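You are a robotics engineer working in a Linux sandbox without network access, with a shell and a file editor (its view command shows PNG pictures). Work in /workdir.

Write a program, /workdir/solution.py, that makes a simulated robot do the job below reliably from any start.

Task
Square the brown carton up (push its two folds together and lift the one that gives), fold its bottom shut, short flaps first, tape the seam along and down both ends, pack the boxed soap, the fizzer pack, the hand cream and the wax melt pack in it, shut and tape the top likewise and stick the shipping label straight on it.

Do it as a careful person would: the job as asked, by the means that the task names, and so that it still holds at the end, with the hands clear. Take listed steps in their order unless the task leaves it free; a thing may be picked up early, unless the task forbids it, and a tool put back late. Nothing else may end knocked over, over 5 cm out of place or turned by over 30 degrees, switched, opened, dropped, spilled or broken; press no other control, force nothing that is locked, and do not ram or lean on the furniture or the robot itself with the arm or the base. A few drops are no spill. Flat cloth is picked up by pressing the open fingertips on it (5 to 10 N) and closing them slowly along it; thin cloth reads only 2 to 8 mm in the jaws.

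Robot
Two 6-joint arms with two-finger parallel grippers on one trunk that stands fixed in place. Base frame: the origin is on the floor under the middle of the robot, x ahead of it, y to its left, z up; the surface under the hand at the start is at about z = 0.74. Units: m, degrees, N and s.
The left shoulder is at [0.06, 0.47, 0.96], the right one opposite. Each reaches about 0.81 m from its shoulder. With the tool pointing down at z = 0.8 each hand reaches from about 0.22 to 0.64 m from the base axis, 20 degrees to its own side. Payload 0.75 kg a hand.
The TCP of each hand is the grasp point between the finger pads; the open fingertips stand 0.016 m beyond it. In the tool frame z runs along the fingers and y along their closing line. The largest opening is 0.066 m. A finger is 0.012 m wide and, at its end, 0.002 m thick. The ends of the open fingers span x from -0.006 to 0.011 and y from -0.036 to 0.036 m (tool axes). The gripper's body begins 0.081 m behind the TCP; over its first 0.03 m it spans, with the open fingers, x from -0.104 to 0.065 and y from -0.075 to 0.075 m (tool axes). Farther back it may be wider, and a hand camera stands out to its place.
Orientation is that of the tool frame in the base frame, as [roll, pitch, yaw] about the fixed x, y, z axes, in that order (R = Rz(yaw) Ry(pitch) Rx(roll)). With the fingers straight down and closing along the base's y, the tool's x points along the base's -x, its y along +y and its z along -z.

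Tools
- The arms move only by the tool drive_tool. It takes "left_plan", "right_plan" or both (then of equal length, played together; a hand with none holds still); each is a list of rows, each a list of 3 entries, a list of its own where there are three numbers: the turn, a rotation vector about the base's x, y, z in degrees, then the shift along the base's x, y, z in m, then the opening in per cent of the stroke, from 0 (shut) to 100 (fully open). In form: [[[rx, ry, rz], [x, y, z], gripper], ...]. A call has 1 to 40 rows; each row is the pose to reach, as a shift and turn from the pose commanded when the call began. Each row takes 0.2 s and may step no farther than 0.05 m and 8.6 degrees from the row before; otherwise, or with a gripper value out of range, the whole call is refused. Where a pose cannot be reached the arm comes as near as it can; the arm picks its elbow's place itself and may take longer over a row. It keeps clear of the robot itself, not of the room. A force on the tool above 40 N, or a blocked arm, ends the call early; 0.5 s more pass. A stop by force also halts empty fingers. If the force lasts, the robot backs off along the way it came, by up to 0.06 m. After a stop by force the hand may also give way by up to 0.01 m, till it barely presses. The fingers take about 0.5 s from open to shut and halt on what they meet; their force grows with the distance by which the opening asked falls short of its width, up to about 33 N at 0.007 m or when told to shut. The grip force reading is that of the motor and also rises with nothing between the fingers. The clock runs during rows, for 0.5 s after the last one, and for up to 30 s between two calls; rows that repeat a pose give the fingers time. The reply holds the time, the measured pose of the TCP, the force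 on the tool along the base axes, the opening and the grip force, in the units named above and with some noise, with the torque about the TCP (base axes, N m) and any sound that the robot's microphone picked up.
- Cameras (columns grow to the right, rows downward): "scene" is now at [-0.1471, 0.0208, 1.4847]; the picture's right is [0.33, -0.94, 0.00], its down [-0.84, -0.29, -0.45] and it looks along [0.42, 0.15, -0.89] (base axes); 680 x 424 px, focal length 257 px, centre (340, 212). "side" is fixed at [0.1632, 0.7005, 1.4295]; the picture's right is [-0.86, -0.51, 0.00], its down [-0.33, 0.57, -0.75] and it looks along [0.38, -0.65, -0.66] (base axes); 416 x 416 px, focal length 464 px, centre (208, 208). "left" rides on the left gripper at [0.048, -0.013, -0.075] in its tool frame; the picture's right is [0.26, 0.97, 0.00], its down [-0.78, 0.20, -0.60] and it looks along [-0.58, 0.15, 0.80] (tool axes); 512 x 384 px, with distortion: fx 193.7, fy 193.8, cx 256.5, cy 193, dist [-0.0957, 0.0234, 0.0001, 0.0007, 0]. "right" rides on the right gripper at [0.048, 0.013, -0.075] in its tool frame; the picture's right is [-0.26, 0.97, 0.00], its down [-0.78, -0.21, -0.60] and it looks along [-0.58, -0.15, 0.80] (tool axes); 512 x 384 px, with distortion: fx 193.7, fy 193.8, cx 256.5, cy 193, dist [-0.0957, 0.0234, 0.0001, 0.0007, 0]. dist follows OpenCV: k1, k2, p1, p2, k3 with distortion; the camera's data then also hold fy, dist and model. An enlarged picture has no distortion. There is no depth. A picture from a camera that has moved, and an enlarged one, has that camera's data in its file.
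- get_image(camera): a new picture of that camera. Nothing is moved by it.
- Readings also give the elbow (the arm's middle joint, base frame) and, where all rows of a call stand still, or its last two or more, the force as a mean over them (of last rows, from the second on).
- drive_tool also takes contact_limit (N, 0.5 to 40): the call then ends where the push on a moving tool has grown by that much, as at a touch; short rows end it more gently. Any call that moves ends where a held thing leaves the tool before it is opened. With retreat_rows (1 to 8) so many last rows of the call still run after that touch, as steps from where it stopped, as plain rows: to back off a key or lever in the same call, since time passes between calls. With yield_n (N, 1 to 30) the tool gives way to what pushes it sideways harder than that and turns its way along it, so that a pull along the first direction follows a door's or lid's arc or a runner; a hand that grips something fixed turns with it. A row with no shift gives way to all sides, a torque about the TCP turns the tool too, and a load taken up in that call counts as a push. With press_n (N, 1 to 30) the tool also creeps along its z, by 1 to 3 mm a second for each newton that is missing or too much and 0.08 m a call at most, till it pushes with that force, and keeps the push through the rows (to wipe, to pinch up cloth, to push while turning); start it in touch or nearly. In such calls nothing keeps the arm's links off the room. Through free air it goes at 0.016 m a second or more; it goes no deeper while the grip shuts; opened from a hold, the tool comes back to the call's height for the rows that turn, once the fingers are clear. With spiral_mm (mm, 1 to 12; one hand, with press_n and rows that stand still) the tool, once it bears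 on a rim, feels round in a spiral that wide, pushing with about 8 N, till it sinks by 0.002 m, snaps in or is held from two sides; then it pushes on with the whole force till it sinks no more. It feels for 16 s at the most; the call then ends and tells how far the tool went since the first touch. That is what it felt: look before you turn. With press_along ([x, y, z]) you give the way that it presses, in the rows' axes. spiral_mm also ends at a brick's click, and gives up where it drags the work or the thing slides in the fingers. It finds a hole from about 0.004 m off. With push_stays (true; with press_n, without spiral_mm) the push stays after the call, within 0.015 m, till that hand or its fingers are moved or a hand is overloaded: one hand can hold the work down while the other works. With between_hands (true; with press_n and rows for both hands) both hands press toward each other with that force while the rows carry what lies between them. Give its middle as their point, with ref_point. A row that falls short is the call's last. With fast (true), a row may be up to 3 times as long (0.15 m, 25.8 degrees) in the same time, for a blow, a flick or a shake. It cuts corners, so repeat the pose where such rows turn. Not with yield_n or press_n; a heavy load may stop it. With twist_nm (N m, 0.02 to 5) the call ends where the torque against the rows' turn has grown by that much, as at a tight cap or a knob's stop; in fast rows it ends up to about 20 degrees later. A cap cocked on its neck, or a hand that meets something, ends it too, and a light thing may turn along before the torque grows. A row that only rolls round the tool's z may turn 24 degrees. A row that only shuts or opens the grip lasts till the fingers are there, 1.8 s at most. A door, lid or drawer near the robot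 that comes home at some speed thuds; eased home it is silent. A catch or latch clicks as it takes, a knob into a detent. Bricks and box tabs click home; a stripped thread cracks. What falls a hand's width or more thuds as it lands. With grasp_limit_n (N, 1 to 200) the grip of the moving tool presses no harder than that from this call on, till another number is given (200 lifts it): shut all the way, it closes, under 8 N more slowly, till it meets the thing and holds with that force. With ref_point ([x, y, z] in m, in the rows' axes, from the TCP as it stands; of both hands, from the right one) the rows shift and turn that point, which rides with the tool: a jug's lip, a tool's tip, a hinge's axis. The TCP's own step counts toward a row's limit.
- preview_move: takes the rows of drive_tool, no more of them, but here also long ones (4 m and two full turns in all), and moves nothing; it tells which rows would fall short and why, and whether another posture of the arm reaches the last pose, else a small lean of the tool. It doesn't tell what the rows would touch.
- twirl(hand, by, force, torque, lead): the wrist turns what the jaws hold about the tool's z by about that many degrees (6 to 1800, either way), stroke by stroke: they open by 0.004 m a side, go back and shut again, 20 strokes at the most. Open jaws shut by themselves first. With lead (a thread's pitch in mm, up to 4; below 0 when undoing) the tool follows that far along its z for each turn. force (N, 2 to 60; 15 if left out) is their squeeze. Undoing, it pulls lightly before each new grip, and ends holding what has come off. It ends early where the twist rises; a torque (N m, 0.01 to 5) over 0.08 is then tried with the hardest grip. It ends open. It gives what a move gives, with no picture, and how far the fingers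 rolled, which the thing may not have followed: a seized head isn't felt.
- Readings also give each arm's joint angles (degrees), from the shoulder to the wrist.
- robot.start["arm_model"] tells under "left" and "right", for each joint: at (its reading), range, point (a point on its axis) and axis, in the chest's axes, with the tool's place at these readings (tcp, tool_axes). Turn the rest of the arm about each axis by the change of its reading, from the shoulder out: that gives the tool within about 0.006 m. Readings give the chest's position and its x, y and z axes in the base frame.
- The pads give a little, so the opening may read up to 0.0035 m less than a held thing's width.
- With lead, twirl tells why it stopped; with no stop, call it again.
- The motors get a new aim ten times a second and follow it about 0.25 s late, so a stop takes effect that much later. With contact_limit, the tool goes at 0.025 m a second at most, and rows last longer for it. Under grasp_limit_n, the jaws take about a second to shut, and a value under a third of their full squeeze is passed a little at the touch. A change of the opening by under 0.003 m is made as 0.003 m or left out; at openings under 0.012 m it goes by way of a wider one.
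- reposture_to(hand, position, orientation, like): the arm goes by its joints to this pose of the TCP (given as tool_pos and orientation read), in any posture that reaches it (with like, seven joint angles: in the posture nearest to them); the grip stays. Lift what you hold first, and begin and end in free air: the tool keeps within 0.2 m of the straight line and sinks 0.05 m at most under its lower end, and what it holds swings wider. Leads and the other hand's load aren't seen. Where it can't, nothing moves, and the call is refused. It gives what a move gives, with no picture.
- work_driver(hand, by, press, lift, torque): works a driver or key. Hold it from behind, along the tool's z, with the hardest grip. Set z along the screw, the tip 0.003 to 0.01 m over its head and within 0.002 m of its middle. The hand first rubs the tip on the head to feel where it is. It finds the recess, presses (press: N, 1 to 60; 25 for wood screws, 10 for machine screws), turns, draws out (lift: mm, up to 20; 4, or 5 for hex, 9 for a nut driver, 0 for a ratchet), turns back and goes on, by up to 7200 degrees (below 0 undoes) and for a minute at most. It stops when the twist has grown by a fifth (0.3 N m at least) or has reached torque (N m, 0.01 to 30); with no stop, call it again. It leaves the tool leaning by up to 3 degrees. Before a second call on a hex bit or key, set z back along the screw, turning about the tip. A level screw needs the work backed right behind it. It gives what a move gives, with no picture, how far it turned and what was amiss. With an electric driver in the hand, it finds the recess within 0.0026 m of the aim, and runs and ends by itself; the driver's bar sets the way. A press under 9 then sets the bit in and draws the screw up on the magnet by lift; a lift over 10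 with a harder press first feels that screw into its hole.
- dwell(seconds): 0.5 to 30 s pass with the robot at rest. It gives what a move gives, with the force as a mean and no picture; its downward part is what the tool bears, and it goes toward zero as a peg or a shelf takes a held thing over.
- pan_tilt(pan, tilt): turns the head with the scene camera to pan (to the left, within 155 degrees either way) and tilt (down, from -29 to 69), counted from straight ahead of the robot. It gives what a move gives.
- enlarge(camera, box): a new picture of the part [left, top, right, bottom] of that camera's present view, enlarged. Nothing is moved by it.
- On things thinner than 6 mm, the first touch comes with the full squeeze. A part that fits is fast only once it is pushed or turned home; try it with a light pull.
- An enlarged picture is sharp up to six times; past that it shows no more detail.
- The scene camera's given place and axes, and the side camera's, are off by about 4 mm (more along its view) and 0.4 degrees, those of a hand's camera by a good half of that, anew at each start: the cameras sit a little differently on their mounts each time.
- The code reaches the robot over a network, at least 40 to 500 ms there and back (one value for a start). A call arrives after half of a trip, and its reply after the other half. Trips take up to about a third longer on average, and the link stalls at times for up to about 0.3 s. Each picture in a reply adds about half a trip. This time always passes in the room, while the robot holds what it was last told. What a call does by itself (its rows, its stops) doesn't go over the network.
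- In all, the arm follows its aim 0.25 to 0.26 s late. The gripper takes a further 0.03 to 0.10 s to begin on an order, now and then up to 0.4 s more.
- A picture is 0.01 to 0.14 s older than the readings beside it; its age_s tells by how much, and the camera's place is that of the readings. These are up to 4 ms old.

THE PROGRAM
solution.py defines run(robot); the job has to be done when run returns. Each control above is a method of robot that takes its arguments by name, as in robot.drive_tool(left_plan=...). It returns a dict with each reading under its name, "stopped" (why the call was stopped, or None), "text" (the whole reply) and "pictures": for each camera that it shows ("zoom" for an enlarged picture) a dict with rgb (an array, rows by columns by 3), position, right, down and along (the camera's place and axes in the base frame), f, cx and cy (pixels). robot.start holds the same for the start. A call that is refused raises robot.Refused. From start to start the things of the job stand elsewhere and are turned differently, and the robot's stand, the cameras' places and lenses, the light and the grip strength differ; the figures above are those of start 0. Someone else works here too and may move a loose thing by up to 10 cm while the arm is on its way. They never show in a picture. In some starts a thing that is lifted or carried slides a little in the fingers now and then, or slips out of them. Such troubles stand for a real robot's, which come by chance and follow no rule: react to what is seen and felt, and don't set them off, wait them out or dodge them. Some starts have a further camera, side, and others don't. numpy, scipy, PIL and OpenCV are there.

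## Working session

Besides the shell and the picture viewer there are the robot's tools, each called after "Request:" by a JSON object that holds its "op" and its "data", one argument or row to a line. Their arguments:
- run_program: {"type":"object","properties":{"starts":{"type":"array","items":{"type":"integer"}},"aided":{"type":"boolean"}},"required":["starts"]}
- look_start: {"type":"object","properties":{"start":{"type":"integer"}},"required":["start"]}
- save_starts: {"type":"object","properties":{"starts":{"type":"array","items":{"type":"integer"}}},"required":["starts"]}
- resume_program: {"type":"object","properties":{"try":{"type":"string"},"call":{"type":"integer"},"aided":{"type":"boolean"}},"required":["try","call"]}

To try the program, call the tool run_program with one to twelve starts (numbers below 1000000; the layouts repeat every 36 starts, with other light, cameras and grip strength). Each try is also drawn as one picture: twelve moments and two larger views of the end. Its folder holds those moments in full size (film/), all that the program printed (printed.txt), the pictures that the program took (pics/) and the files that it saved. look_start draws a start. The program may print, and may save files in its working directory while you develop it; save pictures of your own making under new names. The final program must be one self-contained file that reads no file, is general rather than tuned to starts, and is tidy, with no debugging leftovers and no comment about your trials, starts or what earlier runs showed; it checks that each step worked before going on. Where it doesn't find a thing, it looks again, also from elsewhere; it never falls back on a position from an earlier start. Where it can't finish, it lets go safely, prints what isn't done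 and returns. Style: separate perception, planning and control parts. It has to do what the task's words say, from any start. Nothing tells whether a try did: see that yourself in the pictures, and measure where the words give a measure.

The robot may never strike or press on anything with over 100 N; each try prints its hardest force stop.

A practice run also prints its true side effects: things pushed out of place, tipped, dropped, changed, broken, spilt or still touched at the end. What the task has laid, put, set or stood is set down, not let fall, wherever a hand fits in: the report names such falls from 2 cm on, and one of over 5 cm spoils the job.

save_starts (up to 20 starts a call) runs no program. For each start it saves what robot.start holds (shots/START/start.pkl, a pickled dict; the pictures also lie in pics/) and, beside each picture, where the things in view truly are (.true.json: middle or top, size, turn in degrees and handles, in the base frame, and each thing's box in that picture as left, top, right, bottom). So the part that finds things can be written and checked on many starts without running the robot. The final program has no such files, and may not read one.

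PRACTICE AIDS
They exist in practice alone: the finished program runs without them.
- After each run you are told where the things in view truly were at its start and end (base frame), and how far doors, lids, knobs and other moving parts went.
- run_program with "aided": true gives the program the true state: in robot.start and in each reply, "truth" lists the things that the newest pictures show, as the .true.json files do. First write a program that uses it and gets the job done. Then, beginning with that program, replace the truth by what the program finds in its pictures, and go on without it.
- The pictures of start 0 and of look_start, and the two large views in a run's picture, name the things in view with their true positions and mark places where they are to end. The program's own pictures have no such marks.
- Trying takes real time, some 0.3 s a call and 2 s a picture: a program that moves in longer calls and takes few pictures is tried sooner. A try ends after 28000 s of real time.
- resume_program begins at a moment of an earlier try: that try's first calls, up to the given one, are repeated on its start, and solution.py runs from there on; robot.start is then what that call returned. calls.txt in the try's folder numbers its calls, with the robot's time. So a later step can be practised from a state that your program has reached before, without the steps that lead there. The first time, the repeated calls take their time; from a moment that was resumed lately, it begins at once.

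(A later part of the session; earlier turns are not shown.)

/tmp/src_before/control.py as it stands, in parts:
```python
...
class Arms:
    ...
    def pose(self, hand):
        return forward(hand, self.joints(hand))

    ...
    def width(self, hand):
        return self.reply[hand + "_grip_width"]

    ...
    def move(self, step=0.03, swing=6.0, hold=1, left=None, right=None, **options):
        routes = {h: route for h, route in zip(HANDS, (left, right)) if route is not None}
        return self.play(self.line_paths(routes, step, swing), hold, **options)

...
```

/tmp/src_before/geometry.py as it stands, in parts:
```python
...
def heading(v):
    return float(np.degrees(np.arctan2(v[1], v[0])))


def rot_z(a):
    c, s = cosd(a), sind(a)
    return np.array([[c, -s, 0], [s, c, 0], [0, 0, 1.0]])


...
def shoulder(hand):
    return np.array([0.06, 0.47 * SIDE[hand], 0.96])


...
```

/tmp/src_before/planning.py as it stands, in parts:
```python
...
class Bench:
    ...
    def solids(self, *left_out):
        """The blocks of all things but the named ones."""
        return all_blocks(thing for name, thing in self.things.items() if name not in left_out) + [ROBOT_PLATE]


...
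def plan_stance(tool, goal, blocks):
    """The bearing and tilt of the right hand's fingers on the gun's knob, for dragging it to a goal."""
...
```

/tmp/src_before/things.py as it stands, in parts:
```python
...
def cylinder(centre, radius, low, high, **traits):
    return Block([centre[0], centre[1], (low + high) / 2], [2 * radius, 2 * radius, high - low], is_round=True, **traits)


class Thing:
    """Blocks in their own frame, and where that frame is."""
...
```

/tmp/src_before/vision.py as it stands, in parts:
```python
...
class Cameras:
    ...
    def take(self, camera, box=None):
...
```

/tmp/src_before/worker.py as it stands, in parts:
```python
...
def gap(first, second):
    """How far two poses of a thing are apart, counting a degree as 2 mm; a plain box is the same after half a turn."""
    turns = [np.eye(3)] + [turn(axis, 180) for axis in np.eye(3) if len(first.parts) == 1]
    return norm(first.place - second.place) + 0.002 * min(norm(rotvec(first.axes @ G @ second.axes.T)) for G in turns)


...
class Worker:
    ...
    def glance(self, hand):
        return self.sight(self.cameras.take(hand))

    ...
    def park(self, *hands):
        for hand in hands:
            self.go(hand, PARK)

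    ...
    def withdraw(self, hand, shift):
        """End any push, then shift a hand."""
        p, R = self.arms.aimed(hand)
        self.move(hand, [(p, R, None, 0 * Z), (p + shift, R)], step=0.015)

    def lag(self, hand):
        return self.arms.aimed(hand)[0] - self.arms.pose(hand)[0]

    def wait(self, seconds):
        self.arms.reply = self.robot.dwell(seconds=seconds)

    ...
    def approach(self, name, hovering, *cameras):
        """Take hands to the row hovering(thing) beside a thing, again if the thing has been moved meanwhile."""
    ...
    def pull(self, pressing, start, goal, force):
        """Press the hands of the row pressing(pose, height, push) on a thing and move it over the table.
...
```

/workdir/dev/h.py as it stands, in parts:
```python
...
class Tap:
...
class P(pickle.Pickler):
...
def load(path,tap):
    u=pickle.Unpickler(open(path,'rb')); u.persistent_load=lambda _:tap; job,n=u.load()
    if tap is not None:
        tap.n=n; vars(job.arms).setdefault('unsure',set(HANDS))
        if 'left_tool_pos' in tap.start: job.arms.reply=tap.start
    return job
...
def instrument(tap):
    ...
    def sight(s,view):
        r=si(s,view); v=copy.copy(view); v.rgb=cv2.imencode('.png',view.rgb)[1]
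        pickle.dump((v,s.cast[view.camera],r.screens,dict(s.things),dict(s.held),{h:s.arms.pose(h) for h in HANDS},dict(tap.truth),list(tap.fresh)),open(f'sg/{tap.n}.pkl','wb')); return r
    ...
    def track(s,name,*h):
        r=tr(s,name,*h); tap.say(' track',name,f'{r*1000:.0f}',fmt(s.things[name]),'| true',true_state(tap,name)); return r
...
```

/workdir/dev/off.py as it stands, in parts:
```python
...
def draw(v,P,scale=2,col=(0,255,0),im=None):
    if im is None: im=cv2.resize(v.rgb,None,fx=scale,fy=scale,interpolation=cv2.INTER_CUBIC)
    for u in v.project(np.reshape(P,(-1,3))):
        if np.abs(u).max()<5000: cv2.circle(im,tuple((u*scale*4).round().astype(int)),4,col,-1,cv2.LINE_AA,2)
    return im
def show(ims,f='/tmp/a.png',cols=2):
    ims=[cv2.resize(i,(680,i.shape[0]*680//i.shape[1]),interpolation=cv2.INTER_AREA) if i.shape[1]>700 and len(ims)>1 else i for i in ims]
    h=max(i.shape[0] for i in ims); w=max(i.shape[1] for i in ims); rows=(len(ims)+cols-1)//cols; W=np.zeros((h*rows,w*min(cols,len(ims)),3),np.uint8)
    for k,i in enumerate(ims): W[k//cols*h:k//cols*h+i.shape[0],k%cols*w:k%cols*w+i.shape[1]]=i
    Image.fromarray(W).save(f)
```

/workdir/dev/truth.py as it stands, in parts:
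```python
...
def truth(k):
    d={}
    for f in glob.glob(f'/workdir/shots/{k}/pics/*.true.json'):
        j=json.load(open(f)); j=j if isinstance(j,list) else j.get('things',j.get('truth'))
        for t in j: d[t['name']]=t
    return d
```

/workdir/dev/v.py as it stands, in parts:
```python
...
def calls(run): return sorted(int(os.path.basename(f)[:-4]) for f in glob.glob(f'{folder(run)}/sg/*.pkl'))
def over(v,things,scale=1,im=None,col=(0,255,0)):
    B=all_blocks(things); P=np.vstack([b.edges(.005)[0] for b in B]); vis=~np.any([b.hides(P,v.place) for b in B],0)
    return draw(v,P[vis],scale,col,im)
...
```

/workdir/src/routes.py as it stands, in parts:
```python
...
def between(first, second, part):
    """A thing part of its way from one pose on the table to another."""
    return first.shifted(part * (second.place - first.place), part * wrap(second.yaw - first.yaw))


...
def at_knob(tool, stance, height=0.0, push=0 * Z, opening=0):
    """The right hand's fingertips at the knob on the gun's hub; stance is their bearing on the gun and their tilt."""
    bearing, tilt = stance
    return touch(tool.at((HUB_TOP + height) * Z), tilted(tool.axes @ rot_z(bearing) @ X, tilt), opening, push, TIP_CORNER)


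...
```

Request:
{"op": "run_program", "data": {
  "starts": [0,3,4,5],
  "aided": true
}}

```text
start 0: the program ran to its end; ended at 1444 s after 503 calls; force stops 0; side effects: none; picture: runs/097_start0/film.png
truly, at the start (base frame, m): brown carton middle [0.364, 0.083, 0.742], turned -95.0 degrees; boxed soap middle [0.486, 0.356, 0.763], turned -94.0 degrees; brown carton inside top [0.319, 0.087, 0.818], turned -95.0 degrees; fizzer pack middle [0.479, 0.253, 0.767], turned -94.0 degrees; hand cream middle [0.568, 0.349, 0.764], turned -94.0 degrees; wax melt pack middle [0.559, 0.244, 0.761], turned -94.0 degrees; shipping label middle [0.32, -0.256, 0.815], turned -100.0 degrees; brown carton back wall middle [0.352, -0.066, 0.751], turned to 178.0 degrees (shut 90.0, open 0.0); brown carton back bottom flap middle [0.263, -0.059, 0.751], turned to 0.0 degrees (shut 90.0, open 0.0); brown carton back top flap middle [0.44, -0.073, 0.751], turned to 0.0 degrees (shut 90.0, open 0.0); label feeder middle [0.345, -0.26, 0.777], turned -100.0 degrees; brown carton front bottom flap middle [0.275, 0.09, 0.742], turned to 0.0 degrees (shut 90.0, open 0.0); brown carton left wall middle [0.366, 0.118, 0.748], turned to 2.0 degrees (shut 90.0, open 0.0); brown carton front top flap middle [0.452, 0.076, 0.742], turned to 0.0 degrees (shut 90.0, open 0.0); brown carton left bottom flap middle [0.282, 0.125, 0.748], turned to 0.0 degrees (shut 90.0, open 0.0); brown carton left top flap middle [0.451, 0.112, 0.748], turned to 0.0 degrees (shut 90.0, open 0.0)
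truly, at the end (base frame, m): brown carton middle [0.391, 0.0, 0.792], turned -133.0 degrees; boxed soap middle [0.326, 0.006, 0.762], turned 47.0 degrees; brown carton inside top [0.334, 0.052, 0.748], turned -133.0 degrees; fizzer pack middle [0.295, 0.075, 0.765], turned 45.0 degrees; hand cream middle [0.402, 0.057, 0.763], turned -129.0 degrees; wax melt pack middle [0.356, 0.123, 0.76], turned -131.0 degrees; shipping label middle [0.358, 0.026, 0.845], turned -43.0 degrees; pink rosette middle [0.538, 0.474, 0.786], turned -90.0 degrees; hat box price card middle [0.612, 0.47, 0.783], turned -90.0 degrees; green foam riser middle [0.618, 0.577, 0.777], turned -90.0 degrees; greeting card pick middle [0.678, 0.472, 0.805], turned -90.0 degrees
truly, parts that move: brown carton back wall turns from 90 (shut) to 0 (open) degrees: 178 at the start, 45 to 178 on the way, 88.4 at the end; brown carton back bottom flap turns from 90 (shut) to 0 (open) degrees: 0 at the start, -6.9 to 90.3 on the way, 90 at the end; brown carton back top flap turns from 90 (shut) to 0 (open) degrees: 0 at the start, -97.3 to 90.3 on the way, 90.3 at the end; brown carton front bottom flap turns from 90 (shut) to 0 (open) degrees: 0 at the start, 0 to 90.3 on the way, 90 at the end; brown carton left wall turns from 90 (shut) to 0 (open) degrees: 2 at the start, 2 to 135 on the way, 91.6 at the end; brown carton front top flap turns from 90 (shut) to 0 (open) degrees: 0 at the start, -104.3 to 90.3 on the way, 90.3 at the end; brown carton left bottom flap turns from 90 (shut) to 0 (open) degrees: 0 at the start, 0 to 142.6 on the way, 89.7 at the end; brown carton left top flap turns from 90 (shut) to 0 (open) degrees: 0 at the start, 0 to 141.2 on the way, 90 at the end
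done 503

start 3: the program ran to its end; ended at 1599 s after 491 calls; force stops 0; side effects: none; picture: runs/097_start3/film.png
truly, at the start (base frame, m): brown carton middle [0.353, 0.015, 0.742], turned -90.0 degrees; boxed soap middle [0.638, 0.198, 0.763], turned 77.0 degrees; brown carton inside top [0.308, 0.015, 0.818], turned -90.0 degrees; fizzer pack middle [0.66, 0.299, 0.767], turned 77.0 degrees; hand cream middle [0.558, 0.217, 0.764], turned 77.0 degrees; wax melt pack middle [0.583, 0.319, 0.761], turned 77.0 degrees; shipping label middle [0.333, -0.325, 0.815], turned -90.0 degrees; brown carton front bottom flap middle [0.264, 0.015, 0.742], turned to 0.0 degrees (shut 90.0, open 0.0); brown carton back bottom flap middle [0.264, -0.135, 0.751], turned to 0.0 degrees (shut 90.0, open 0.0); brown carton left bottom flap middle [0.268, 0.05, 0.748], turned to 0.0 degrees (shut 90.0, open 0.0); brown carton back wall middle [0.353, -0.135, 0.751], turned to 178.0 degrees (shut 90.0, open 0.0); brown carton left wall middle [0.353, 0.05, 0.748], turned to 2.0 degrees (shut 90.0, open 0.0); brown carton right bottom flap middle [0.268, -0.17, 0.744], turned to -0.0 degrees (shut 90.0, open 0.0); brown carton front top flap middle [0.442, 0.015, 0.742], turned to 0.0 degrees (shut 90.0, open 0.0); brown carton back top flap middle [0.442, -0.135, 0.751], turned to 0.0 degrees (shut 90.0, open 0.0); brown carton left top flap middle [0.438, 0.05, 0.748], turned to 0.0 degrees (shut 90.0, open 0.0)
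truly, at the end (base frame, m): brown carton middle [0.386, 0.005, 0.792], turned -135.0 degrees; boxed soap middle [0.325, 0.006, 0.762], turned 46.0 degrees; brown carton inside top [0.332, 0.059, 0.748], turned -135.0 degrees; fizzer pack middle [0.292, 0.079, 0.765], turned 46.0 degrees; hand cream middle [0.392, 0.067, 0.763], turned -134.0 degrees; wax melt pack middle [0.36, 0.127, 0.76], turned 45.0 degrees; shipping label middle [0.361, 0.034, 0.845], turned -45.0 degrees; pink rosette middle [0.488, 0.424, 0.786], turned -90.0 degrees; green foam riser middle [0.568, 0.527, 0.777], turned -90.0 degrees; hat box price card middle [0.562, 0.42, 0.783], turned -90.0 degrees; label feeder middle [0.359, -0.325, 0.777], turned -90.0 degrees; pink hat box middle [0.586, 0.73, 0.781], turned -90.0 degrees; greeting card pick middle [0.628, 0.422, 0.805], turned -90.0 degrees; pink soap rose middle [0.5, 0.908, 0.789], turned -90.0 degrees
truly, parts that move: brown carton front bottom flap turns from 90 (shut) to 0 (open) degrees: 0 at the start, 0 to 90.3 on the way, 90 at the end; brown carton back bottom flap turns from 90 (shut) to 0 (open) degrees: 0 at the start, -5.8 to 90.3 on the way, 90 at the end; brown carton left bottom flap turns from 90 (shut) to 0 (open) degrees: 0 at the start, 0 to 145.8 on the way, 89.7 at the end; brown carton back wall turns from 90 (shut) to 0 (open) degrees: 178 at the start, 45 to 178 on the way, 88.4 at the end; brown carton left wall turns from 90 (shut) to 0 (open) degrees: 2 at the start, 2 to 135 on the way, 91.6 at the end; brown carton right bottom flap turns from 90 (shut) to 0 (open) degrees: -0 at the start, -0 to 144.9 on the way, 89.7 at the end; brown carton front top flap turns from 90 (shut) to 0 (open) degrees: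 0 at the start, -113.3 to 90.3 on the way, 90.3 at the end; brown carton back top flap turns from 90 (shut) to 0 (open) degrees: 0 at the start, -98.5 to 90.3 on the way, 90.3 at the end
done 491

start 4: the program ran to its end; ended at 1906 s after 644 calls; force stops 0; side effects: none; picture: runs/097_start4/film.png
truly, at the start (base frame, m): brown carton middle [0.329, 0.101, 0.742], turned -79.0 degrees; boxed soap middle [0.576, 0.211, 0.763], turned 70.0 degrees; brown carton inside top [0.286, 0.092, 0.818], turned -79.0 degrees; fizzer pack middle [0.612, 0.308, 0.767], turned 70.0 degrees; hand cream middle [0.5, 0.241, 0.764], turned 70.0 degrees; wax melt pack middle [0.538, 0.339, 0.761], turned 70.0 degrees; shipping label middle [0.338, -0.268, 0.815], turned -95.0 degrees; pink rosette middle [0.438, 0.474, 0.786], turned -90.0 degrees; brown carton back bottom flap middle [0.272, -0.063, 0.751], turned to 0.0 degrees (shut 90.0, open 0.0); brown carton back wall middle [0.359, -0.046, 0.751], turned to 178.0 degrees (shut 90.0, open 0.0); brown carton right bottom flap middle [0.283, -0.097, 0.744], turned to -0.0 degrees (shut 90.0, open 0.0); brown carton right wall middle [0.366, -0.08, 0.744], turned to 2.0 degrees (shut 90.0, open 0.0); hat box price card middle [0.512, 0.47, 0.783], turned -90.0 degrees; brown carton front bottom flap middle [0.242, 0.084, 0.742], turned to 0.0 degrees (shut 90.0, open 0.0); greeting card pick middle [0.578, 0.472, 0.805], turned -90.0 degrees; brown carton left bottom flap middle [0.239, 0.119, 0.748], turned to 0.0 degrees (shut 90.0, open 0.0)
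truly, at the end (base frame, m): brown carton middle [0.464, -0.149, 0.792], turned -159.0 degrees; boxed soap middle [0.409, -0.115, 0.762], turned 21.0 degrees; brown carton inside top [0.436, -0.077, 0.748], turned -159.0 degrees; fizzer pack middle [0.409, -0.039, 0.765], turned -158.0 degrees; hand cream middle [0.5, -0.097, 0.763], turned 22.0 degrees; wax melt pack middle [0.494, -0.03, 0.76], turned 19.0 degrees; shipping label middle [0.338, -0.268, 0.815], turned -95.0 degrees; pink rosette middle [0.438, 0.474, 0.786], turned -90.0 degrees; greeting card pick middle [0.578, 0.472, 0.805], turned -90.0 degrees; hat box price card middle [0.512, 0.47, 0.783], turned -90.0 degrees; green foam riser middle [0.518, 0.577, 0.777], turned -90.0 degrees; pink soap rose middle [0.651, 0.602, 0.789], turned -90.0 degrees; pink hat box middle [0.536, 0.78, 0.781], turned -90.0 degrees; trimmings board middle [0.548, 0.535, 0.759], turned -90.0 degrees; pink soap rose middle [0.651, 0.535, 0.789], turned -90.0 degrees; red soap rose middle [0.649, 0.467, 0.789], turned -90.0 degrees
truly, parts that move: brown carton back bottom flap turns from 90 (shut) to 0 (open) degrees: 0 at the start, -7.2 to 90.4 on the way, 90 at the end; brown carton back wall turns from 90 (shut) to 0 (open) degrees: 178 at the start, 45 to 178 on the way, 88.4 at the end; brown carton right bottom flap turns from 90 (shut) to 0 (open) degrees: -0 at the start, -0 to 151.2 on the way, 89.7 at the end; brown carton right wall turns from 90 (shut) to 0 (open) degrees: 2 at the start, 2 to 135 on the way, 91.6 at the end; brown carton front bottom flap turns from 90 (shut) to 0 (open) degrees: 0 at the start, -0.3 to 90.4 on the way, 90 at the end; brown carton left bottom flap turns from 90 (shut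) to 0 (open) degrees: 0 at the start, 0 to 149.9 on the way, 89.7 at the end; brown carton left top flap turns from 90 (shut) to 0 (open) degrees: 0 at the start, 0 to 141.6 on the way, 90 at the end; brown carton front top flap turns from 90 (shut) to 0 (open) degrees: 0 at the start, -105.9 to 90.3 on the way, 90.3 at the end
Trying to put the tape gun back: a move ended early: stopped in row 6 (right hand): the held thing left the tool; the commanded pose is now the measured one.
Trying to put the tape gun back: the tape gun's knob is not between the fingers.
Trying to put the tape gun back: the tape gun's knob is not between the fingers.
Trying to put the tape gun back: the tape gun's knob is not between the fingers.
Trying to put the tape gun back: the tape gun's knob is not between the fingers.
Trying to put the tape gun back: a move ended early: stopped in row 7 (right hand): the held thing left the tool; the commanded pose is now the measured one.
Trying to put the tape gun back: the tape gun's knob is not between the fingers.
Trying to put the tape gun back: the tape gun's knob is not between the fingers.
FAILED 11 put the tape gun back call 644

start 5: the program ran to its end; ended at 1595 s after 563 calls; force stops 0; side effects: none; picture: runs/097_start5/film.png
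truly, at the start (base frame, m): brown carton middle [0.353, 0.015, 0.742], turned -90.0 degrees; boxed soap middle [0.474, 0.202, 0.763], turned 9.0 degrees; brown carton inside top [0.308, 0.015, 0.818], turned -90.0 degrees; fizzer pack middle [0.576, 0.218, 0.767], turned 9.0 degrees; hand cream middle [0.463, 0.283, 0.764], turned 9.0 degrees; wax melt pack middle [0.567, 0.297, 0.761], turned 9.0 degrees; shipping label middle [0.333, -0.325, 0.815], turned -90.0 degrees; order board middle [0.519, 0.249, 0.744], turned 9.0 degrees; pink rosette middle [0.487, 0.424, 0.786], turned -90.0 degrees; hat box price card middle [0.562, 0.42, 0.783], turned -90.0 degrees; greeting card pick middle [0.628, 0.422, 0.805], turned -90.0 degrees; brown carton back bottom flap middle [0.264, -0.135, 0.751], turned to 0.0 degrees (shut 90.0, open 0.0); brown carton back wall middle [0.353, -0.135, 0.751], turned to 178.0 degrees (shut 90.0, open 0.0); brown carton left top flap middle [0.438, 0.05, 0.748], turned to 0.0 degrees (shut 90.0, open 0.0); brown carton front bottom flap middle [0.264, 0.015, 0.742], turned to 0.0 degrees (shut 90.0, open 0.0); brown carton left bottom flap middle [0.268, 0.05, 0.748], turned to 0.0 degrees (shut 90.0, open 0.0)
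truly, at the end (base frame, m): brown carton middle [0.392, -0.046, 0.792], turned -131.0 degrees; boxed soap middle [0.325, -0.045, 0.762], turned -129.0 degrees; brown carton inside top [0.335, 0.004, 0.748], turned -131.0 degrees; fizzer pack middle [0.294, 0.021, 0.765], turned -131.0 degrees; hand cream middle [0.406, 0.012, 0.763], turned 61.0 degrees; wax melt pack middle [0.356, 0.075, 0.76], turned 50.0 degrees; shipping label middle [0.363, -0.019, 0.845], turned -41.0 degrees; pink rosette middle [0.487, 0.424, 0.786], turned -90.0 degrees; green foam riser middle [0.568, 0.527, 0.777], turned -90.0 degrees; label feeder middle [0.359, -0.325, 0.777], turned -90.0 degrees; hat box price card middle [0.562, 0.42, 0.783], turned -90.0 degrees; pink hat box middle [0.586, 0.73, 0.781], turned -90.0 degrees; greeting card pick middle [0.628, 0.422, 0.805], turned -90.0 degrees; pink soap rose middle [0.499, 0.908, 0.789], turned -90.0 degrees
truly, parts that move: brown carton back bottom flap turns from 90 (shut) to 0 (open) degrees: 0 at the start, -7.1 to 90.3 on the way, 90 at the end; brown carton back wall turns from 90 (shut) to 0 (open) degrees: 178 at the start, 45 to 178 on the way, 88.6 at the end; brown carton left top flap turns from 90 (shut) to 0 (open) degrees: 0 at the start, 0 to 141.2 on the way, 90.1 at the end; brown carton front bottom flap turns from 90 (shut) to 0 (open) degrees: 0 at the start, 0 to 90.3 on the way, 90 at the end; brown carton left bottom flap turns from 90 (shut) to 0 (open) degrees: 0 at the start, 0 to 143.9 on the way, 89.7 at the end; brown carton left wall turns from 90 (shut) to 0 (open) degrees: 2 at the start, 2 to 135 on the way, 91.4 at the end; brown carton front top flap turns from 90 (shut) to 0 (open) degrees: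 0 at the start, -106.8 to 90.3 on the way, 90.3 at the end; brown carton back top flap turns from 90 (shut) to 0 (open) degrees: 0 at the start, -97.3 to 90.3 on the way, 90.2 at the end
Trying to pack the four things: a move ended early: stopped in row 6 (left hand): the held thing left the tool; the commanded pose is now the measured one.
Trying to pack the four things: a move ended early: stopped in row 5 (left hand): the held thing left the tool; the commanded pose is now the measured one.
done 563
```

```bash
cd /workdir; dev/s 097; grep -h "\] label (" runs/097*/dev.log; W=170 dev/l 097_start4 440 | head -70
```

```text
## 097_start0 503 calls
[117] track boxed soap 39 (0.483,0.381,0.763 y79.4) | true [0.491 0.382 0.763] y-101.0 t0
--
[119] track fizzer pack 56 (0.467,0.287,0.767 y75.7) | true [0.474 0.287 0.767] y-104.0 t0
--
[120] track hand cream 30 (0.563,0.364,0.764 y78.8) | true [0.571 0.364 0.764] y-101.0 t0
--
[121] track wax melt pack 33 (0.541,0.261,0.761 y79.7) | true [0.548 0.261 0.761] y-101.0 t0
## 097_start3 491 calls
[166] hold gun 25
--
[308] hold fizzer pack 30
--
[332] hold boxed soap 29
## 097_start4 644 calls
[482] drive_tool ['stopped in row 6 (right hand): the held thing left the tool; the commanded pose is now the measured one']
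--
geometry.Slipped: a move ended early: stopped in row 6 (right hand): the held thing left the tool; the commanded pose is now the m
--
--
geometry.Slipped: the tape gun's knob is not between the fingers
--
--
geometry.Slipped: the tape gun's knob is not between the fingers
--
[516] track gun 20 (0.640,0.019,0.769 y-68.5) | true 
--
--
geometry.Slipped: the tape gun's knob is not between the fingers
--
[544] track gun 22 (0.657,-0.023,0.769 y-58.6) | true [ 0.66 -0.032 0.769] y-60.0 t0
--
--
geometry.Slipped: the tape gun's knob is not between the fingers
--
[568] track gun 126 (0.669,-0.035,0.769 y-47.4) | true [ 0.672 -0.044 0.769] y-49.0 t0
--
[579] drive_tool ['stopped in row 7 (right hand): the held thing left the tool; the commanded pose is now the measured one']
--
geometry.Slipped: a move ended early: stopped in row 7 (right hand): the held thing left the tool; the commanded pose is now the m
--
--
geometry.Slipped: the tape gun's knob is not between the fingers
--
[602] plan push the tape gun -2 
--
[610] track gun 80 (0.677,-0.040,0.769 y-42.4) | true [ 0.68 -0.048 0.769] y-44.0 t0
[610] plan push the tape gun -2 
--
[617] track gun 81 (0.677,-0.040,0.769 y-42.2) | true [ 0.68 -0.048 0.769] y-44.0 t0
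[617] plan push the tape gun -2 
--
[625] track gun 68 (0.680,-0.057,0.769 y-41.4) | true [ 0.683 -0.067 0.769] y-43.0 t0
--
--
geometry.Slipped: the tape gun's knob is not between the fingers
--
[644] FAILED
## 097_start5 563 calls
[65] track carton 27 (0.343,-0.030,0.746 y87.8) sh2 fl[0, 0, 0, 0] | true [0.349, 0.046, 0.742] y-92.0 t0 lew=2
--
[235] track gun 56 (0.598,-0.038,0.769 y-59.0) | true 
--
[336] plan put the wax melt pack in -1 
--
[341] plan put the wax melt pack in -1 
--
[359] drive_tool ['heard: thud', 'stopped in row 6 (left hand): the held thing left the tool; the commanded pose is now the measur
--
geometry.Slipped: a move ended early: stopped in row 6 (left hand): the held thing left the tool; the commanded pose is now the me
--
[375] track fizzer pack 50 (0.561,0.242,0.767 y20.2) | true [0.566 0.243 0.767] y20.0 t0
--
[386] drive_tool ['stopped in row 5 (left hand): the held thing left the tool; the commanded pose is now the measured one']
--
geometry.Slipped: a move ended early: stopped in row 5 (left hand): the held thing left the tool; the commanded pose is now the me
--
[402] track fizzer pack 121 (0.572,0.136,0.759 y12.9) | true [0.577 0.137 0.759] y13.0 t180
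[503] label (array([-4.186,  2.31 ,  0.   ]), 0.0)
[491] label (array([-1.531, -0.842,  0.   ]), 0.0)
[563] label (array([-0.398,  1.671,  0.   ]), 0.0)
[440] roller [-146. -1. -43.] F [-0.1 -0.7 -1.8]
[444] hold gun 2
[444] tcp in gun [-88.144 -26.5 0.597] swivel 55.893098347031795
[445] drive_tool ['heard: rip, snap, rip, rip, rip']
[445] roller [-109. -1. -9.] F [-4.3 -2.8 -7.8]
[446] roller [-83. -11. 13.] F [ 0. -2.1 -4.9]
[447] roller [-87. 2. 11.] F [-0.4 -4.8 6.6]
[448] roller [-73. 5. 10.] F [-0.1 -5.1 7.7]
[452] roller [80. 5. 0.] F [-4.8 0.2 0.7]
[453] track carton 1 (0.326,0.032,0.793 y43.7) sh90 fl[90, 90, 90, 90] | true [0.379, -0.028, 0.792] y-137.0 t90 batf=90 frbf=90 frtf=90 letf=90 lew=92 ritf=90 riw=92
[456] roller [132. 1. 7.] F [-1.8 0. -3.7]
[457] roller [115. 1. -9.] F [ 5.5 6. -4.6]
[458] drive_tool ['heard: rip, snap, rip']
[458] roller [114. 1. -45.] F [ 9.6 7.3 -0.8]
[459] drive_tool ['heard: snap']
[459] roller [113. -1. -47.] F [11.8 4.5 -4.6]
[460] roller [171. -1. 62.] F [-6.6 1.3 -7.1]
[467] plan look from nearby 38 
[471] tape [1. 1. 1.]
[471] == 11 put the tape gun back
[472] track gun 3 (0.607,-0.001,0.769 y-71.0) | true [ 0.61 -0.008 0.769] y-72.0 t0
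[473] plan drag the tape gun 13 
[477] track gun 2 (0.607,-0.002,0.769 y-71.2) | true [ 0.61 -0.008 0.769] y-72.0 t0
[482] drive_tool ['stopped in row 6 (right hand): the held thing left the tool; the commanded pose is now the measured one']
[482] TROUBLE Traceback (most recent call last):
[490] track gun 12 (0.615,-0.003,0.769 y-69.4) | true 
[490] plan drag the tape gun 13 
[493] track gun 1 (0.615,-0.004,0.769 y-69.6) | true [ 0.618 -0.011 0.769] y-71.0 t0
[495] TROUBLE Traceback (most recent call last):
[502] track gun 16 (0.628,0.006,0.769 y-69.8) | true 
[502] plan drag the tape gun 7 
[507] track gun 0 (0.629,0.006,0.769 y-69.8) | true [ 0.631 -0.002 0.769] y-71.0 t0
[509] TROUBLE Traceback (most recent call last):
[516] track gun 20 (0.640,0.019,0.769 y-68.5) | true 
[516] plan push the tape gun 4 
[520] track gun 0 (0.640,0.019,0.769 y-68.5) | true [0.643 0.01 0.769] y-70.0 t0
[523] track gun 17 (0.645,-0.010,0.769 y-63.2) | true [ 0.647 -0.017 0.769] y-64.0 t0
[525] plan drag the tape gun 5 
[528] track gun 0 (0.645,-0.010,0.769 y-63.2) | true [ 0.647 -0.017 0.769] y-64.0 t0
[530] TROUBLE Traceback (most recent call last):
[537] track gun 16 (0.654,0.001,0.769 y-64.3) | true 
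[537] plan push the tape gun 3 
[541] track gun 0 (0.654,0.001,0.769 y-64.3) | true [ 0.658 -0.007 0.769] y-65.0 t0
[544] track gun 22 (0.657,-0.023,0.769 y-58.6) | true [ 0.66 -0.032 0.769] y-60.0 t0
[546] plan drag the tape gun 4 
[551] track gun 1 (0.658,-0.024,0.769 y-58.6) | true [ 0.66 -0.032 0.769] y-60.0 t0
[553] TROUBLE Traceback (most recent call last):
[560] track gun 16 (0.666,-0.014,0.769 y-60.2) | true 
[560] plan push the tape gun 2 
[564] track gun 0 (0.666,-0.014,0.769 y-60.2) | true [ 0.669 -0.023 0.769] y-61.0 t0
[568] seek gun (0.669,-0.035,0.769 y-47.4) | true [ 0.672 -0.044 0.769] y-49.0 t0
[568] track gun 126 (0.669,-0.035,0.769 y-47.4) | true [ 0.672 -0.044 0.769] y-49.0 t0
[570] plan drag the tape gun 2 
[574] track gun 2 (0.670,-0.036,0.769 y-47.4) | true [ 0.672 -0.044 0.769] y-49.0 t0
[579] drive_tool ['stopped in row 7 (right hand): the held thing left the tool; the commanded pose is now the measured one']
[579] TROUBLE Traceback (most recent call last):
[587] track gun 19 (0.669,-0.046,0.769 y-43.2) | true 
[587] plan drag the tape gun 6 
[593] track gun 2 (0.670,-0.047,0.769 y-43.3) | true [ 0.672 -0.054 0.769] y-44.0 t0
[595] TROUBLE Traceback (most recent call last):
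[602] track gun 12 (0.677,-0.039,0.769 y-42.4) | true 
[602] plan push the tape gun -2 
[606] track gun 0 (0.677,-0.039,0.769 y-42.4) | true [ 0.68 -0.048 0.769] y-44.0 t0
[610] seek gun (0.677,-0.040,0.769 y-42.4) | true [ 0.68 -0.048 0.769] y-44.0 t0
[610] track gun 80 (0.677,-0.040,0.769 y-42.4) | true [ 0.68 -0.048 0.769] y-44.0 t0
[610] plan push the tape gun -2 
[613] track gun 0 (0.677,-0.040,0.769 y-42.6) | true [ 0.68 -0.048 0.769] y-44.0 t0
[617] seek gun (0.677,-0.040,0.769 y-42.2) | true [ 0.68 -0.048 0.769] y-44.0 t0
[617] track gun 81 (0.677,-0.040,0.769 y-42.2) | true [ 0.68 -0.048 0.769] y-44.0 t0
[617] plan push the tape gun -2 
```

```bash
cd /workdir && W=130 dev/t 097_start4 474 496 | sed 's/|.*//'; grep -E "gun" runs/097_start4/dev.log | sed -n 1,12p | cut -c1-140;  dev/p <<'E'
run='097_start4'; C=calls(run); print([c for c in C if 470<c<512]); ims=[]
for n in (476,477,492,493):
    s=sg(run,n); ims.append(cv2.resize(over(s.view,[sg(run,490 if n<480 else 502).things['gun']]),None,fx=.75,fy=.75,interpolation=cv2.INTER_AREA))
show(ims)
E
```

```text
[474] R p[602.3,-5.5,845.1] lag[-0.9,1.6,-3.2] push[0,0,0] F[-6,-6,2] w50 
[475] R p[601.5,-2.4,842.2] lag[-0.1,-1.5,-0.3] push[0,0,0] F[-4,-3,2] w50 
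[478] R p[600.8,-3.2,807.9] lag[1.1,-2.1,4.0] push[0,0,-4] F[-2,-2,6] w50 
[479] R p[601.4,-3.6,807.9] lag[0.6,-1.7,4.0] push[0,0,-3] F[-2,-2,4] w27 
[480] R p[601.3,-3.6,808.1] lag[0.7,-1.7,3.8] push[0,0,-3] F[-3,-3,4] w27 
[481] R p[601.3,-3.5,808.1] lag[0.7,-1.8,-0.0] push[0,0,-3] F[-4,-4,6] w27 
[482] R p[601.2,-33.4,808.1] lag[0.0,0.0,0.0] push[0,0,0] F[0,-1,0] w0 
[483] L p[341.6,602.0,1095.5] lag[0.1,-0.1,-0.0] push[0,0,0] F[0,0,0] w66 
[484] R p[601.4,-33.6,808.3] lag[-0.1,0.2,-0.1] push[0,0,0] F[-1,-2,0] w13 
[485] L p[333.3,598.0,1141.0] lag[0.5,-0.0,3.7] push[0,0,0] F[-2,0,-3] w66 
[486] R p[564.2,-49.4,911.6] lag[0.2,0.3,6.5] push[0,0,0] F[0,-1,-3] w13 
[487] L p[343.7,601.9,1093.6] lag[0.8,0.7,0.9] push[0,0,0] F[1,-1,2] w66 
[488] R p[344.5,-600.6,1092.7] lag[-0.0,-2.0,1.8] push[0,0,0] F[4,-2,2] w13 
[491] R p[608.6,-6.0,844.5] lag[1.4,-0.1,-2.5] push[0,0,0] F[-6,-6,2] w49 
[494] R p[607.3,-6.4,807.9] lag[2.7,-0.1,4.0] push[0,0,-4] F[-4,-4,4] w49 
[495] R p[608.3,-7.1,807.9] lag[1.8,0.6,4.0] push[0,0,-3] F[-4,-4,3] w0 
[496] L p[342.8,602.3,1090.5] lag[0.4,0.0,0.1] push[0,0,0] F[2,1,0] w66 
[47]  seek gun (0.592,-0.138,0.769 y-92.7) | true 
[159]  track gun 0 (0.592,-0.138,0.769 y-92.5) | true 
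[159]   plan take the tape gun 10 
[160]   plan drag the tape gun 12 
[163]  track gun 2 (0.593,-0.138,0.769 y-92.1) | true [ 0.592 -0.147  0.769] y-94.0 t0
[174]  track gun 6 (0.607,0.005,0.769 y-70.5) | true [ 0.608 -0.002  0.769] y-72.0 t0
[178]  track gun 1 (0.606,0.005,0.769 y-70.8) | true [ 0.608 -0.002  0.769] y-72.0 t0
[180] gun width 0.0219 tilt 30
[184]  hold gun 8
[184] tcp in gun [-87.433 -26.5    -0.101] swivel 54.6308934872245
[195]  hold gun 2
[195] tcp in gun [-88.018 -26.5    -0.676] swivel 55.2765861181226
[471, 472, 476, 477, 490, 492, 493, 502, 506, 507]
```

View /tmp/a.png

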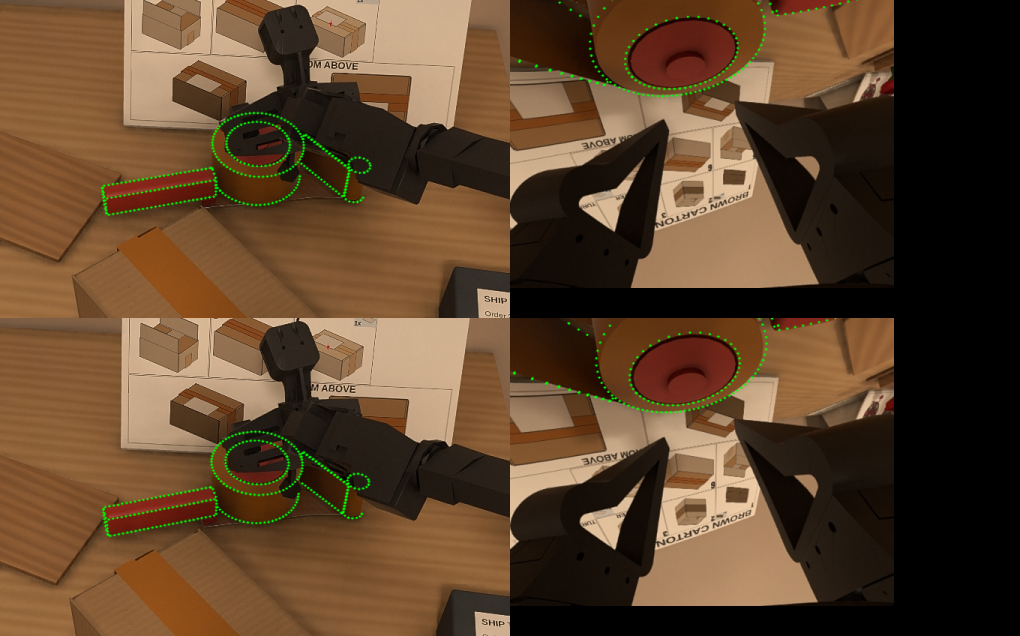

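```bash
cd /workdir && W=130 dev/t 097_start4 160 172 | sed 's/|.*//' | sed -n 3,12p; cat > solution.py <<'E'
import sys; sys.path.insert(0,'/workdir/dev')
from h import *
import job as J
def run(robot):
    tap=Tap(robot); instrument(tap); s=load('/workdir/runs/097_start4/s11.pkl',tap); s.wait(.5)
    s.track('gun'); tool=s.things['gun']; goal=s.gun_home
    stance=plan_stance(tool,goal,s.bench.solids('gun'))[0]; print(stance)
    s.park('left')
    tool=s.approach("gun", lambda tool: {"right": at_knob(tool, stance, 0.03, opening=75)}, "right")
    s.move("right", [at_knob(tool, stance, 0.008, opening=75), at_knob(tool, stance, 0, -4 * Z, 75)], step=0.005, hold=2)
    s.glance('right')
    s.move("right", [at_knob(tool, stance, 0, -3 * Z,48)], hold=3)
    s.glance('right'); s.sight(s.cameras.take('right',[130,40,390,235]))
    print(tap.n,s.lag('right'),tap.truth['red tape gun'])
E
```

```text
[164] R p[585.1,-138.3,808.3] lag[1.7,-0.7,3.6] push[0,0,-4] F[-4,-2,5] w49 
[165] R p[585.6,-138.3,808.2] lag[1.2,-0.7,3.7] push[0,0,-3] F[-3,-1,4] w27 
[166] R p[585.8,-138.3,808.4] lag[0.9,-0.7,3.5] push[0,0,-3] F[-3,-2,5] w27 
[167] R p[586.3,-138.1,808.4] lag[0.5,-1.0,-0.0] push[0,0,-3] F[-4,-4,5] w27 
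[168] R p[596.2,-58.4,808.2] lag[-1.8,4.0,0.2] push[0,1,-3] F[-4,-6,5] w27 
[169] R p[599.6,-11.3,808.0] lag[-3.2,3.2,0.3] push[0,1,-3] F[-5,-6,6] w27 
[170] R p[601.1,0.8,807.9] lag[-4.7,4.4,0.0] push[0,1,-3] F[-3,-7,6] w27 
[171] R p[601.4,2.8,809.0] lag[-0.3,-1.9,-1.1] push[0,0,0] F[0,1,0] w49 
[172] R p[601.3,1.3,844.9] lag[-0.2,-0.5,3.0] push[0,0,0] F[6,6,-4] w49 
```

Request:
{"op": "resume_program", "data": {
  "try": "097_start4",
  "call": 471,
  "aided": true
}}

```text
start 4: the program ran to its end; ended at 1478 s after 11 calls; force stops 0; side effects: tape gun is still touched; picture: runs/098_start4/film.png
truly, at the start (base frame, m): brown carton middle [0.329, 0.101, 0.742], turned -79.0 degrees; boxed soap middle [0.576, 0.211, 0.763], turned 70.0 degrees; brown carton inside top [0.286, 0.092, 0.818], turned -79.0 degrees; fizzer pack middle [0.612, 0.308, 0.767], turned 70.0 degrees; hand cream middle [0.5, 0.241, 0.764], turned 70.0 degrees; wax melt pack middle [0.538, 0.339, 0.761], turned 70.0 degrees; shipping label middle [0.338, -0.268, 0.815], turned -95.0 degrees; pink rosette middle [0.438, 0.474, 0.786], turned -90.0 degrees; brown carton back bottom flap middle [0.272, -0.063, 0.751], turned to 0.0 degrees (shut 90.0, open 0.0); brown carton back wall middle [0.359, -0.046, 0.751], turned to 178.0 degrees (shut 90.0, open 0.0); brown carton right bottom flap middle [0.283, -0.097, 0.744], turned to -0.0 degrees (shut 90.0, open 0.0); brown carton right wall middle [0.366, -0.08, 0.744], turned to 2.0 degrees (shut 90.0, open 0.0); hat box price card middle [0.512, 0.47, 0.783], turned -90.0 degrees; brown carton front bottom flap middle [0.242, 0.084, 0.742], turned to 0.0 degrees (shut 90.0, open 0.0); greeting card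 pick middle [0.578, 0.472, 0.805], turned -90.0 degrees; brown carton left bottom flap middle [0.239, 0.119, 0.748], turned to 0.0 degrees (shut 90.0, open 0.0)
truly, at the end (base frame, m): brown carton middle [0.379, -0.028, 0.792], turned -137.0 degrees; boxed soap middle [0.317, -0.016, 0.762], turned 43.0 degrees; brown carton inside top [0.327, 0.028, 0.748], turned -137.0 degrees; fizzer pack middle [0.288, 0.054, 0.765], turned -136.0 degrees; hand cream middle [0.392, 0.034, 0.763], turned 44.0 degrees; wax melt pack middle [0.362, 0.094, 0.76], turned 41.0 degrees; shipping label middle [0.338, -0.268, 0.815], turned -95.0 degrees; red tape gun middle [0.59, 0.024, 0.769], turned -72.0 degrees; carton leaflet middle [0.781, -0.045, 0.873], turned -89.0 degrees; brown carton left wall middle [0.41, 0.106, 0.792], turned to 91.6 degrees (shut 90.0, open 0.0); brown carton left top flap middle [0.382, 0.081, 0.839], turned to 90.0 degrees (shut 90.0, open 0.0); brown carton left bottom flap middle [0.382, 0.081, 0.745], turned to 89.7 degrees (shut 90.0, open 0.0); brown carton front top flap middle [0.353, 0.0, 0.843], turned to 90.3 degrees (shut 90.0, open 0.0); brown carton front bottom flap middle [0.353, 0.0, 0.742], turned to 90.0 degrees (shut 90.0, open 0.0); order board middle [0.557, 0.273, 0.744], turned 70.0 degrees; brown carton back top flap middle [0.304, 0.06, 0.843], turned to 90.3 degrees (shut 90.0, open 0.0)
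truly, parts that move: brown carton back bottom flap turns from 90 (shut) to 0 (open) degrees: 0 at the start, -7.2 to 90.4 on the way, 90 at the end; brown carton back wall turns from 90 (shut) to 0 (open) degrees: 178 at the start, 45 to 178 on the way, 88.4 at the end; brown carton right bottom flap turns from 90 (shut) to 0 (open) degrees: -0 at the start, -0 to 151.2 on the way, 89.7 at the end; brown carton right wall turns from 90 (shut) to 0 (open) degrees: 2 at the start, 2 to 135 on the way, 91.6 at the end; brown carton front bottom flap turns from 90 (shut) to 0 (open) degrees: 0 at the start, -0.3 to 90.4 on the way, 90 at the end; brown carton left bottom flap turns from 90 (shut) to 0 (open) degrees: 0 at the start, 0 to 149.9 on the way, 89.7 at the end; brown carton left top flap turns from 90 (shut) to 0 (open) degrees: 0 at the start, 0 to 141.6 on the way, 90 at the end; brown carton front top flap turns from 90 (shut) to 0 (open) degrees: 0 at the start, -105.9 to 90.3 on the way, 90.3 at the end
(98.41379837361042, 53)
482 [0.001 0.001 0.004] {'name': 'red tape gun', 'centre': [0.59, 0.024, 0.769], 'size': [0.307, 0.125, 0.058], 'yaw': -72.0, 'tilt': 0, 'foot_top_z': [0.74, 0.798], 'handles': [[0.544, 0.108, 0.769]]}
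```

```bash
cd /workdir && dev/p <<'E'
run='098_start4'; C=calls(run); print(C); ims=[]
for n in C[-3:]:
    s=sg(run,n); g=s.things['gun']; p,R=s.poses['right']
    knob=Thing([cylinder((0,0),.014,HUB_TOP,.029)],g.place,g.axes)
    im=over(s.view,[g,knob]); 
    w={C[-3]:.0495}.get(n,.0317)
    im=draw(s.view,[p+R@np.array([x,y*w/2,.016]) for x in (-.006,.011) for y in (-1,1)],1,(255,255,0),im); ims.append(im)
    print(((p+R@TIP_CORNER-g.place)*1000).round(1))
show(ims[1:])
E
```

```text
[473, 476, 477, 479, 481, 482]
[-1.  -1.4 20.4]
[-1.  -1.  20.4]
[-1.  -1.  20.4]
```

View /tmp/a.png

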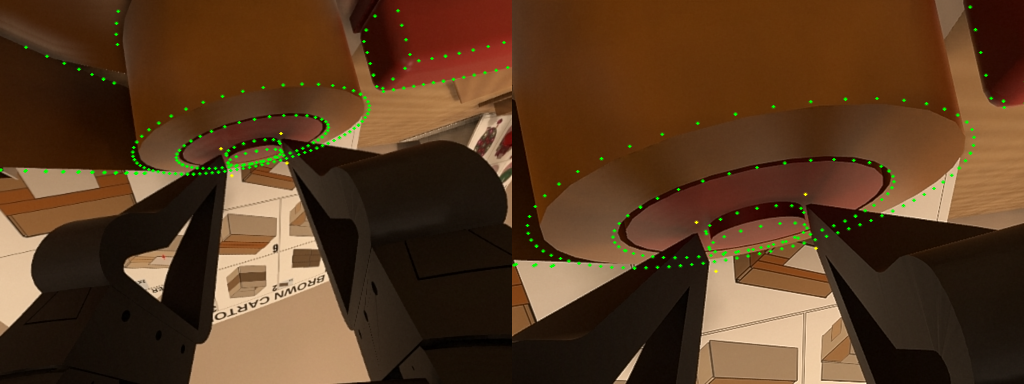

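```bash
cd /workdir && cat > solution.py <<'E'
import sys; sys.path.insert(0,'/workdir/dev')
from h import *
import job as J
def run(robot):
    tap=Tap(robot); instrument(tap); s=load('/workdir/runs/097_start4/s11.pkl',tap); s.wait(.5)
    s.track('gun'); A=s.things['gun']; B=between(A,s.gun_home,.4); s.park('left')
    for tilt,off,lim in ((53,.004,30),(53,.008,30),(53,0,12),(53,-.004,30),(47,.004,30),(53,.012,30),(53,0,30)):
      for goal in (B,A):
        tool=s.things['gun']
        if gap(tool,goal)<.02: continue
        stance=(heading(tool.place+goal.place-2*shoulder('right'))-between(tool,goal,.5).yaw,tilt)
        def at(t,*a,**k):
            w=at_knob(t,stance,*a,**k); return (w[0]+off*t.axes@rot_z(stance[0])@X,*w[1:])
        tool=s.approach("gun", lambda tool: {"right": at(tool, 0.03, opening=75)}, "right")
        s.move("right", [at(tool, 0.008, opening=75), at(tool, 0, -4 * Z, 75)], step=0.005, hold=2)
        s.move("right", [at(tool, 0, -3 * Z)], hold=5, grasp_limit_n=lim); w=s.arms.width('right'); ok=False
        if w>.02:
            try: s.pull(lambda pose,*row:{"right":at(pose,*row)},tool,goal,3); ok=True
            except Failure: pass
        w2=s.arms.width('right')
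        s.move("right", [(s.arms.pose("right")[0], None, None, 0 * Z), (None, None, 75)], hold=3); s.withdraw("right", 0.04 * Z)
        s.things['gun']=goal if ok else tool
        s.track('gun','right'); d=(s.things['gun'].place-(goal if ok else tool).place)@tool.axes@rot_z(stance[0])
        print(tilt,off,lim,'in' if goal is B else 'out','w',w,w2,ok,(d[:2]*1000).round())
E
```

```text
(no output)
```

Request:
{"op": "resume_program", "data": {
  "try": "097_start4",
  "call": 471,
  "aided": false
}}

```text
start 4: the program ran to its end; ended at 1715 s after 158 calls; force stops 0; side effects: none; picture: runs/099_start4/film.png
truly, at the start (base frame, m): brown carton middle [0.329, 0.101, 0.742], turned -79.0 degrees; boxed soap middle [0.576, 0.211, 0.763], turned 70.0 degrees; brown carton inside top [0.286, 0.092, 0.818], turned -79.0 degrees; fizzer pack middle [0.612, 0.308, 0.767], turned 70.0 degrees; hand cream middle [0.5, 0.241, 0.764], turned 70.0 degrees; wax melt pack middle [0.538, 0.339, 0.761], turned 70.0 degrees; shipping label middle [0.338, -0.268, 0.815], turned -95.0 degrees; pink rosette middle [0.438, 0.474, 0.786], turned -90.0 degrees; brown carton back bottom flap middle [0.272, -0.063, 0.751], turned to 0.0 degrees (shut 90.0, open 0.0); brown carton back wall middle [0.359, -0.046, 0.751], turned to 178.0 degrees (shut 90.0, open 0.0); brown carton right bottom flap middle [0.283, -0.097, 0.744], turned to -0.0 degrees (shut 90.0, open 0.0); brown carton right wall middle [0.366, -0.08, 0.744], turned to 2.0 degrees (shut 90.0, open 0.0); hat box price card middle [0.512, 0.47, 0.783], turned -90.0 degrees; brown carton front bottom flap middle [0.242, 0.084, 0.742], turned to 0.0 degrees (shut 90.0, open 0.0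); greeting card pick middle [0.578, 0.472, 0.805], turned -90.0 degrees; brown carton left bottom flap middle [0.239, 0.119, 0.748], turned to 0.0 degrees (shut 90.0, open 0.0)
truly, at the end (base frame, m): brown carton middle [0.379, -0.028, 0.792], turned -137.0 degrees; shipping label middle [0.338, -0.268, 0.815], turned -95.0 degrees; red tape gun middle [0.614, 0.051, 0.769], turned -64.0 degrees; carton leaflet middle [0.787, -0.045, 0.873], turned -90.0 degrees; brown carton left wall middle [0.41, 0.106, 0.792], turned to 91.6 degrees (shut 90.0, open 0.0); brown carton left top flap middle [0.382, 0.081, 0.839], turned to 90.0 degrees (shut 90.0, open 0.0); brown carton front top flap middle [0.353, 0.0, 0.843], turned to 90.3 degrees (shut 90.0, open 0.0); order board middle [0.557, 0.273, 0.744], turned 70.0 degrees; brown carton back top flap middle [0.304, 0.06, 0.843], turned to 90.3 degrees (shut 90.0, open 0.0); pink rosette middle [0.438, 0.474, 0.786], turned -90.0 degrees; brown carton right top flap middle [0.275, -0.021, 0.839], turned to 90.0 degrees (shut 90.0, open 0.0); greeting card pick middle [0.578, 0.472, 0.805], turned -90.0 degrees; brown carton back wall middle [0.278, 0.088, 0.792], turned to 88.4 degrees (shut 90.0, open 0.0); hat box price card middle [0.512, 0.47, 0.783], turned -90.0 degrees; green foam riser middle [0.518, 0.577, 0.777], turned -90.0 degrees; brown carton right wall middle [0.246, -0.046, 0.792], turned to 91.6 degrees (shut 90.0, open 0.0)
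truly, parts that move: brown carton back bottom flap turns from 90 (shut) to 0 (open) degrees: 0 at the start, 0 to 0 on the way, 0 at the end; brown carton back wall turns from 90 (shut) to 0 (open) degrees: 178 at the start, 88.4 to 178 on the way, 88.4 at the end; brown carton right bottom flap turns from 90 (shut) to 0 (open) degrees: -0 at the start, -0 to 89.7 on the way, 89.7 at the end; brown carton right wall turns from 90 (shut) to 0 (open) degrees: 2 at the start, 2 to 91.6 on the way, 91.6 at the end; brown carton front bottom flap turns from 90 (shut) to 0 (open) degrees: 0 at the start, 0 to 0 on the way, 0 at the end; brown carton left bottom flap turns from 90 (shut) to 0 (open) degrees: 0 at the start, 0 to 0 on the way, 0 at the end; brown carton left top flap turns from 90 (shut) to 0 (open) degrees: 90 at the start, 90 to 90 on the way, 90 at the end; brown carton left wall turns from 90 (shut) to 0 (open) degrees: 91.6 at the start, 91.6 to 91.6 on the way, 91.6 at the end
53 0.004 30 in w 0.0274 0.0274 True [2. 0.]
53 0.004 30 out w 0.0274 0.0274 True [1. 2.]
53 0.008 30 in w 0.0271 0.0271 True [2. 2.]
53 0.008 30 out w 0.0274 0.0271 True [3. 3.]
53 0 12 in w 0.0276 0.0 False [ 3. -2.]
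53 -0.004 30 in w 0.0 0.0 False [13.  0.]
53 -0.004 30 out w 0.0 0.0 False [12.  0.]
47 0.004 30 in w 0.0 0.0 False [0. 0.]
47 0.004 30 out w 0.0 0.0 False [0. 0.]
53 0.012 30 in w 0.0 0.0 False [0. 1.]
53 0.012 30 out w 0.0 0.0 False [1. 1.]
53 0 30 in w 0.0 0.0 False [11.  0.]
53 0 30 out w 0.0 0.0 False [-0.  1.]
```

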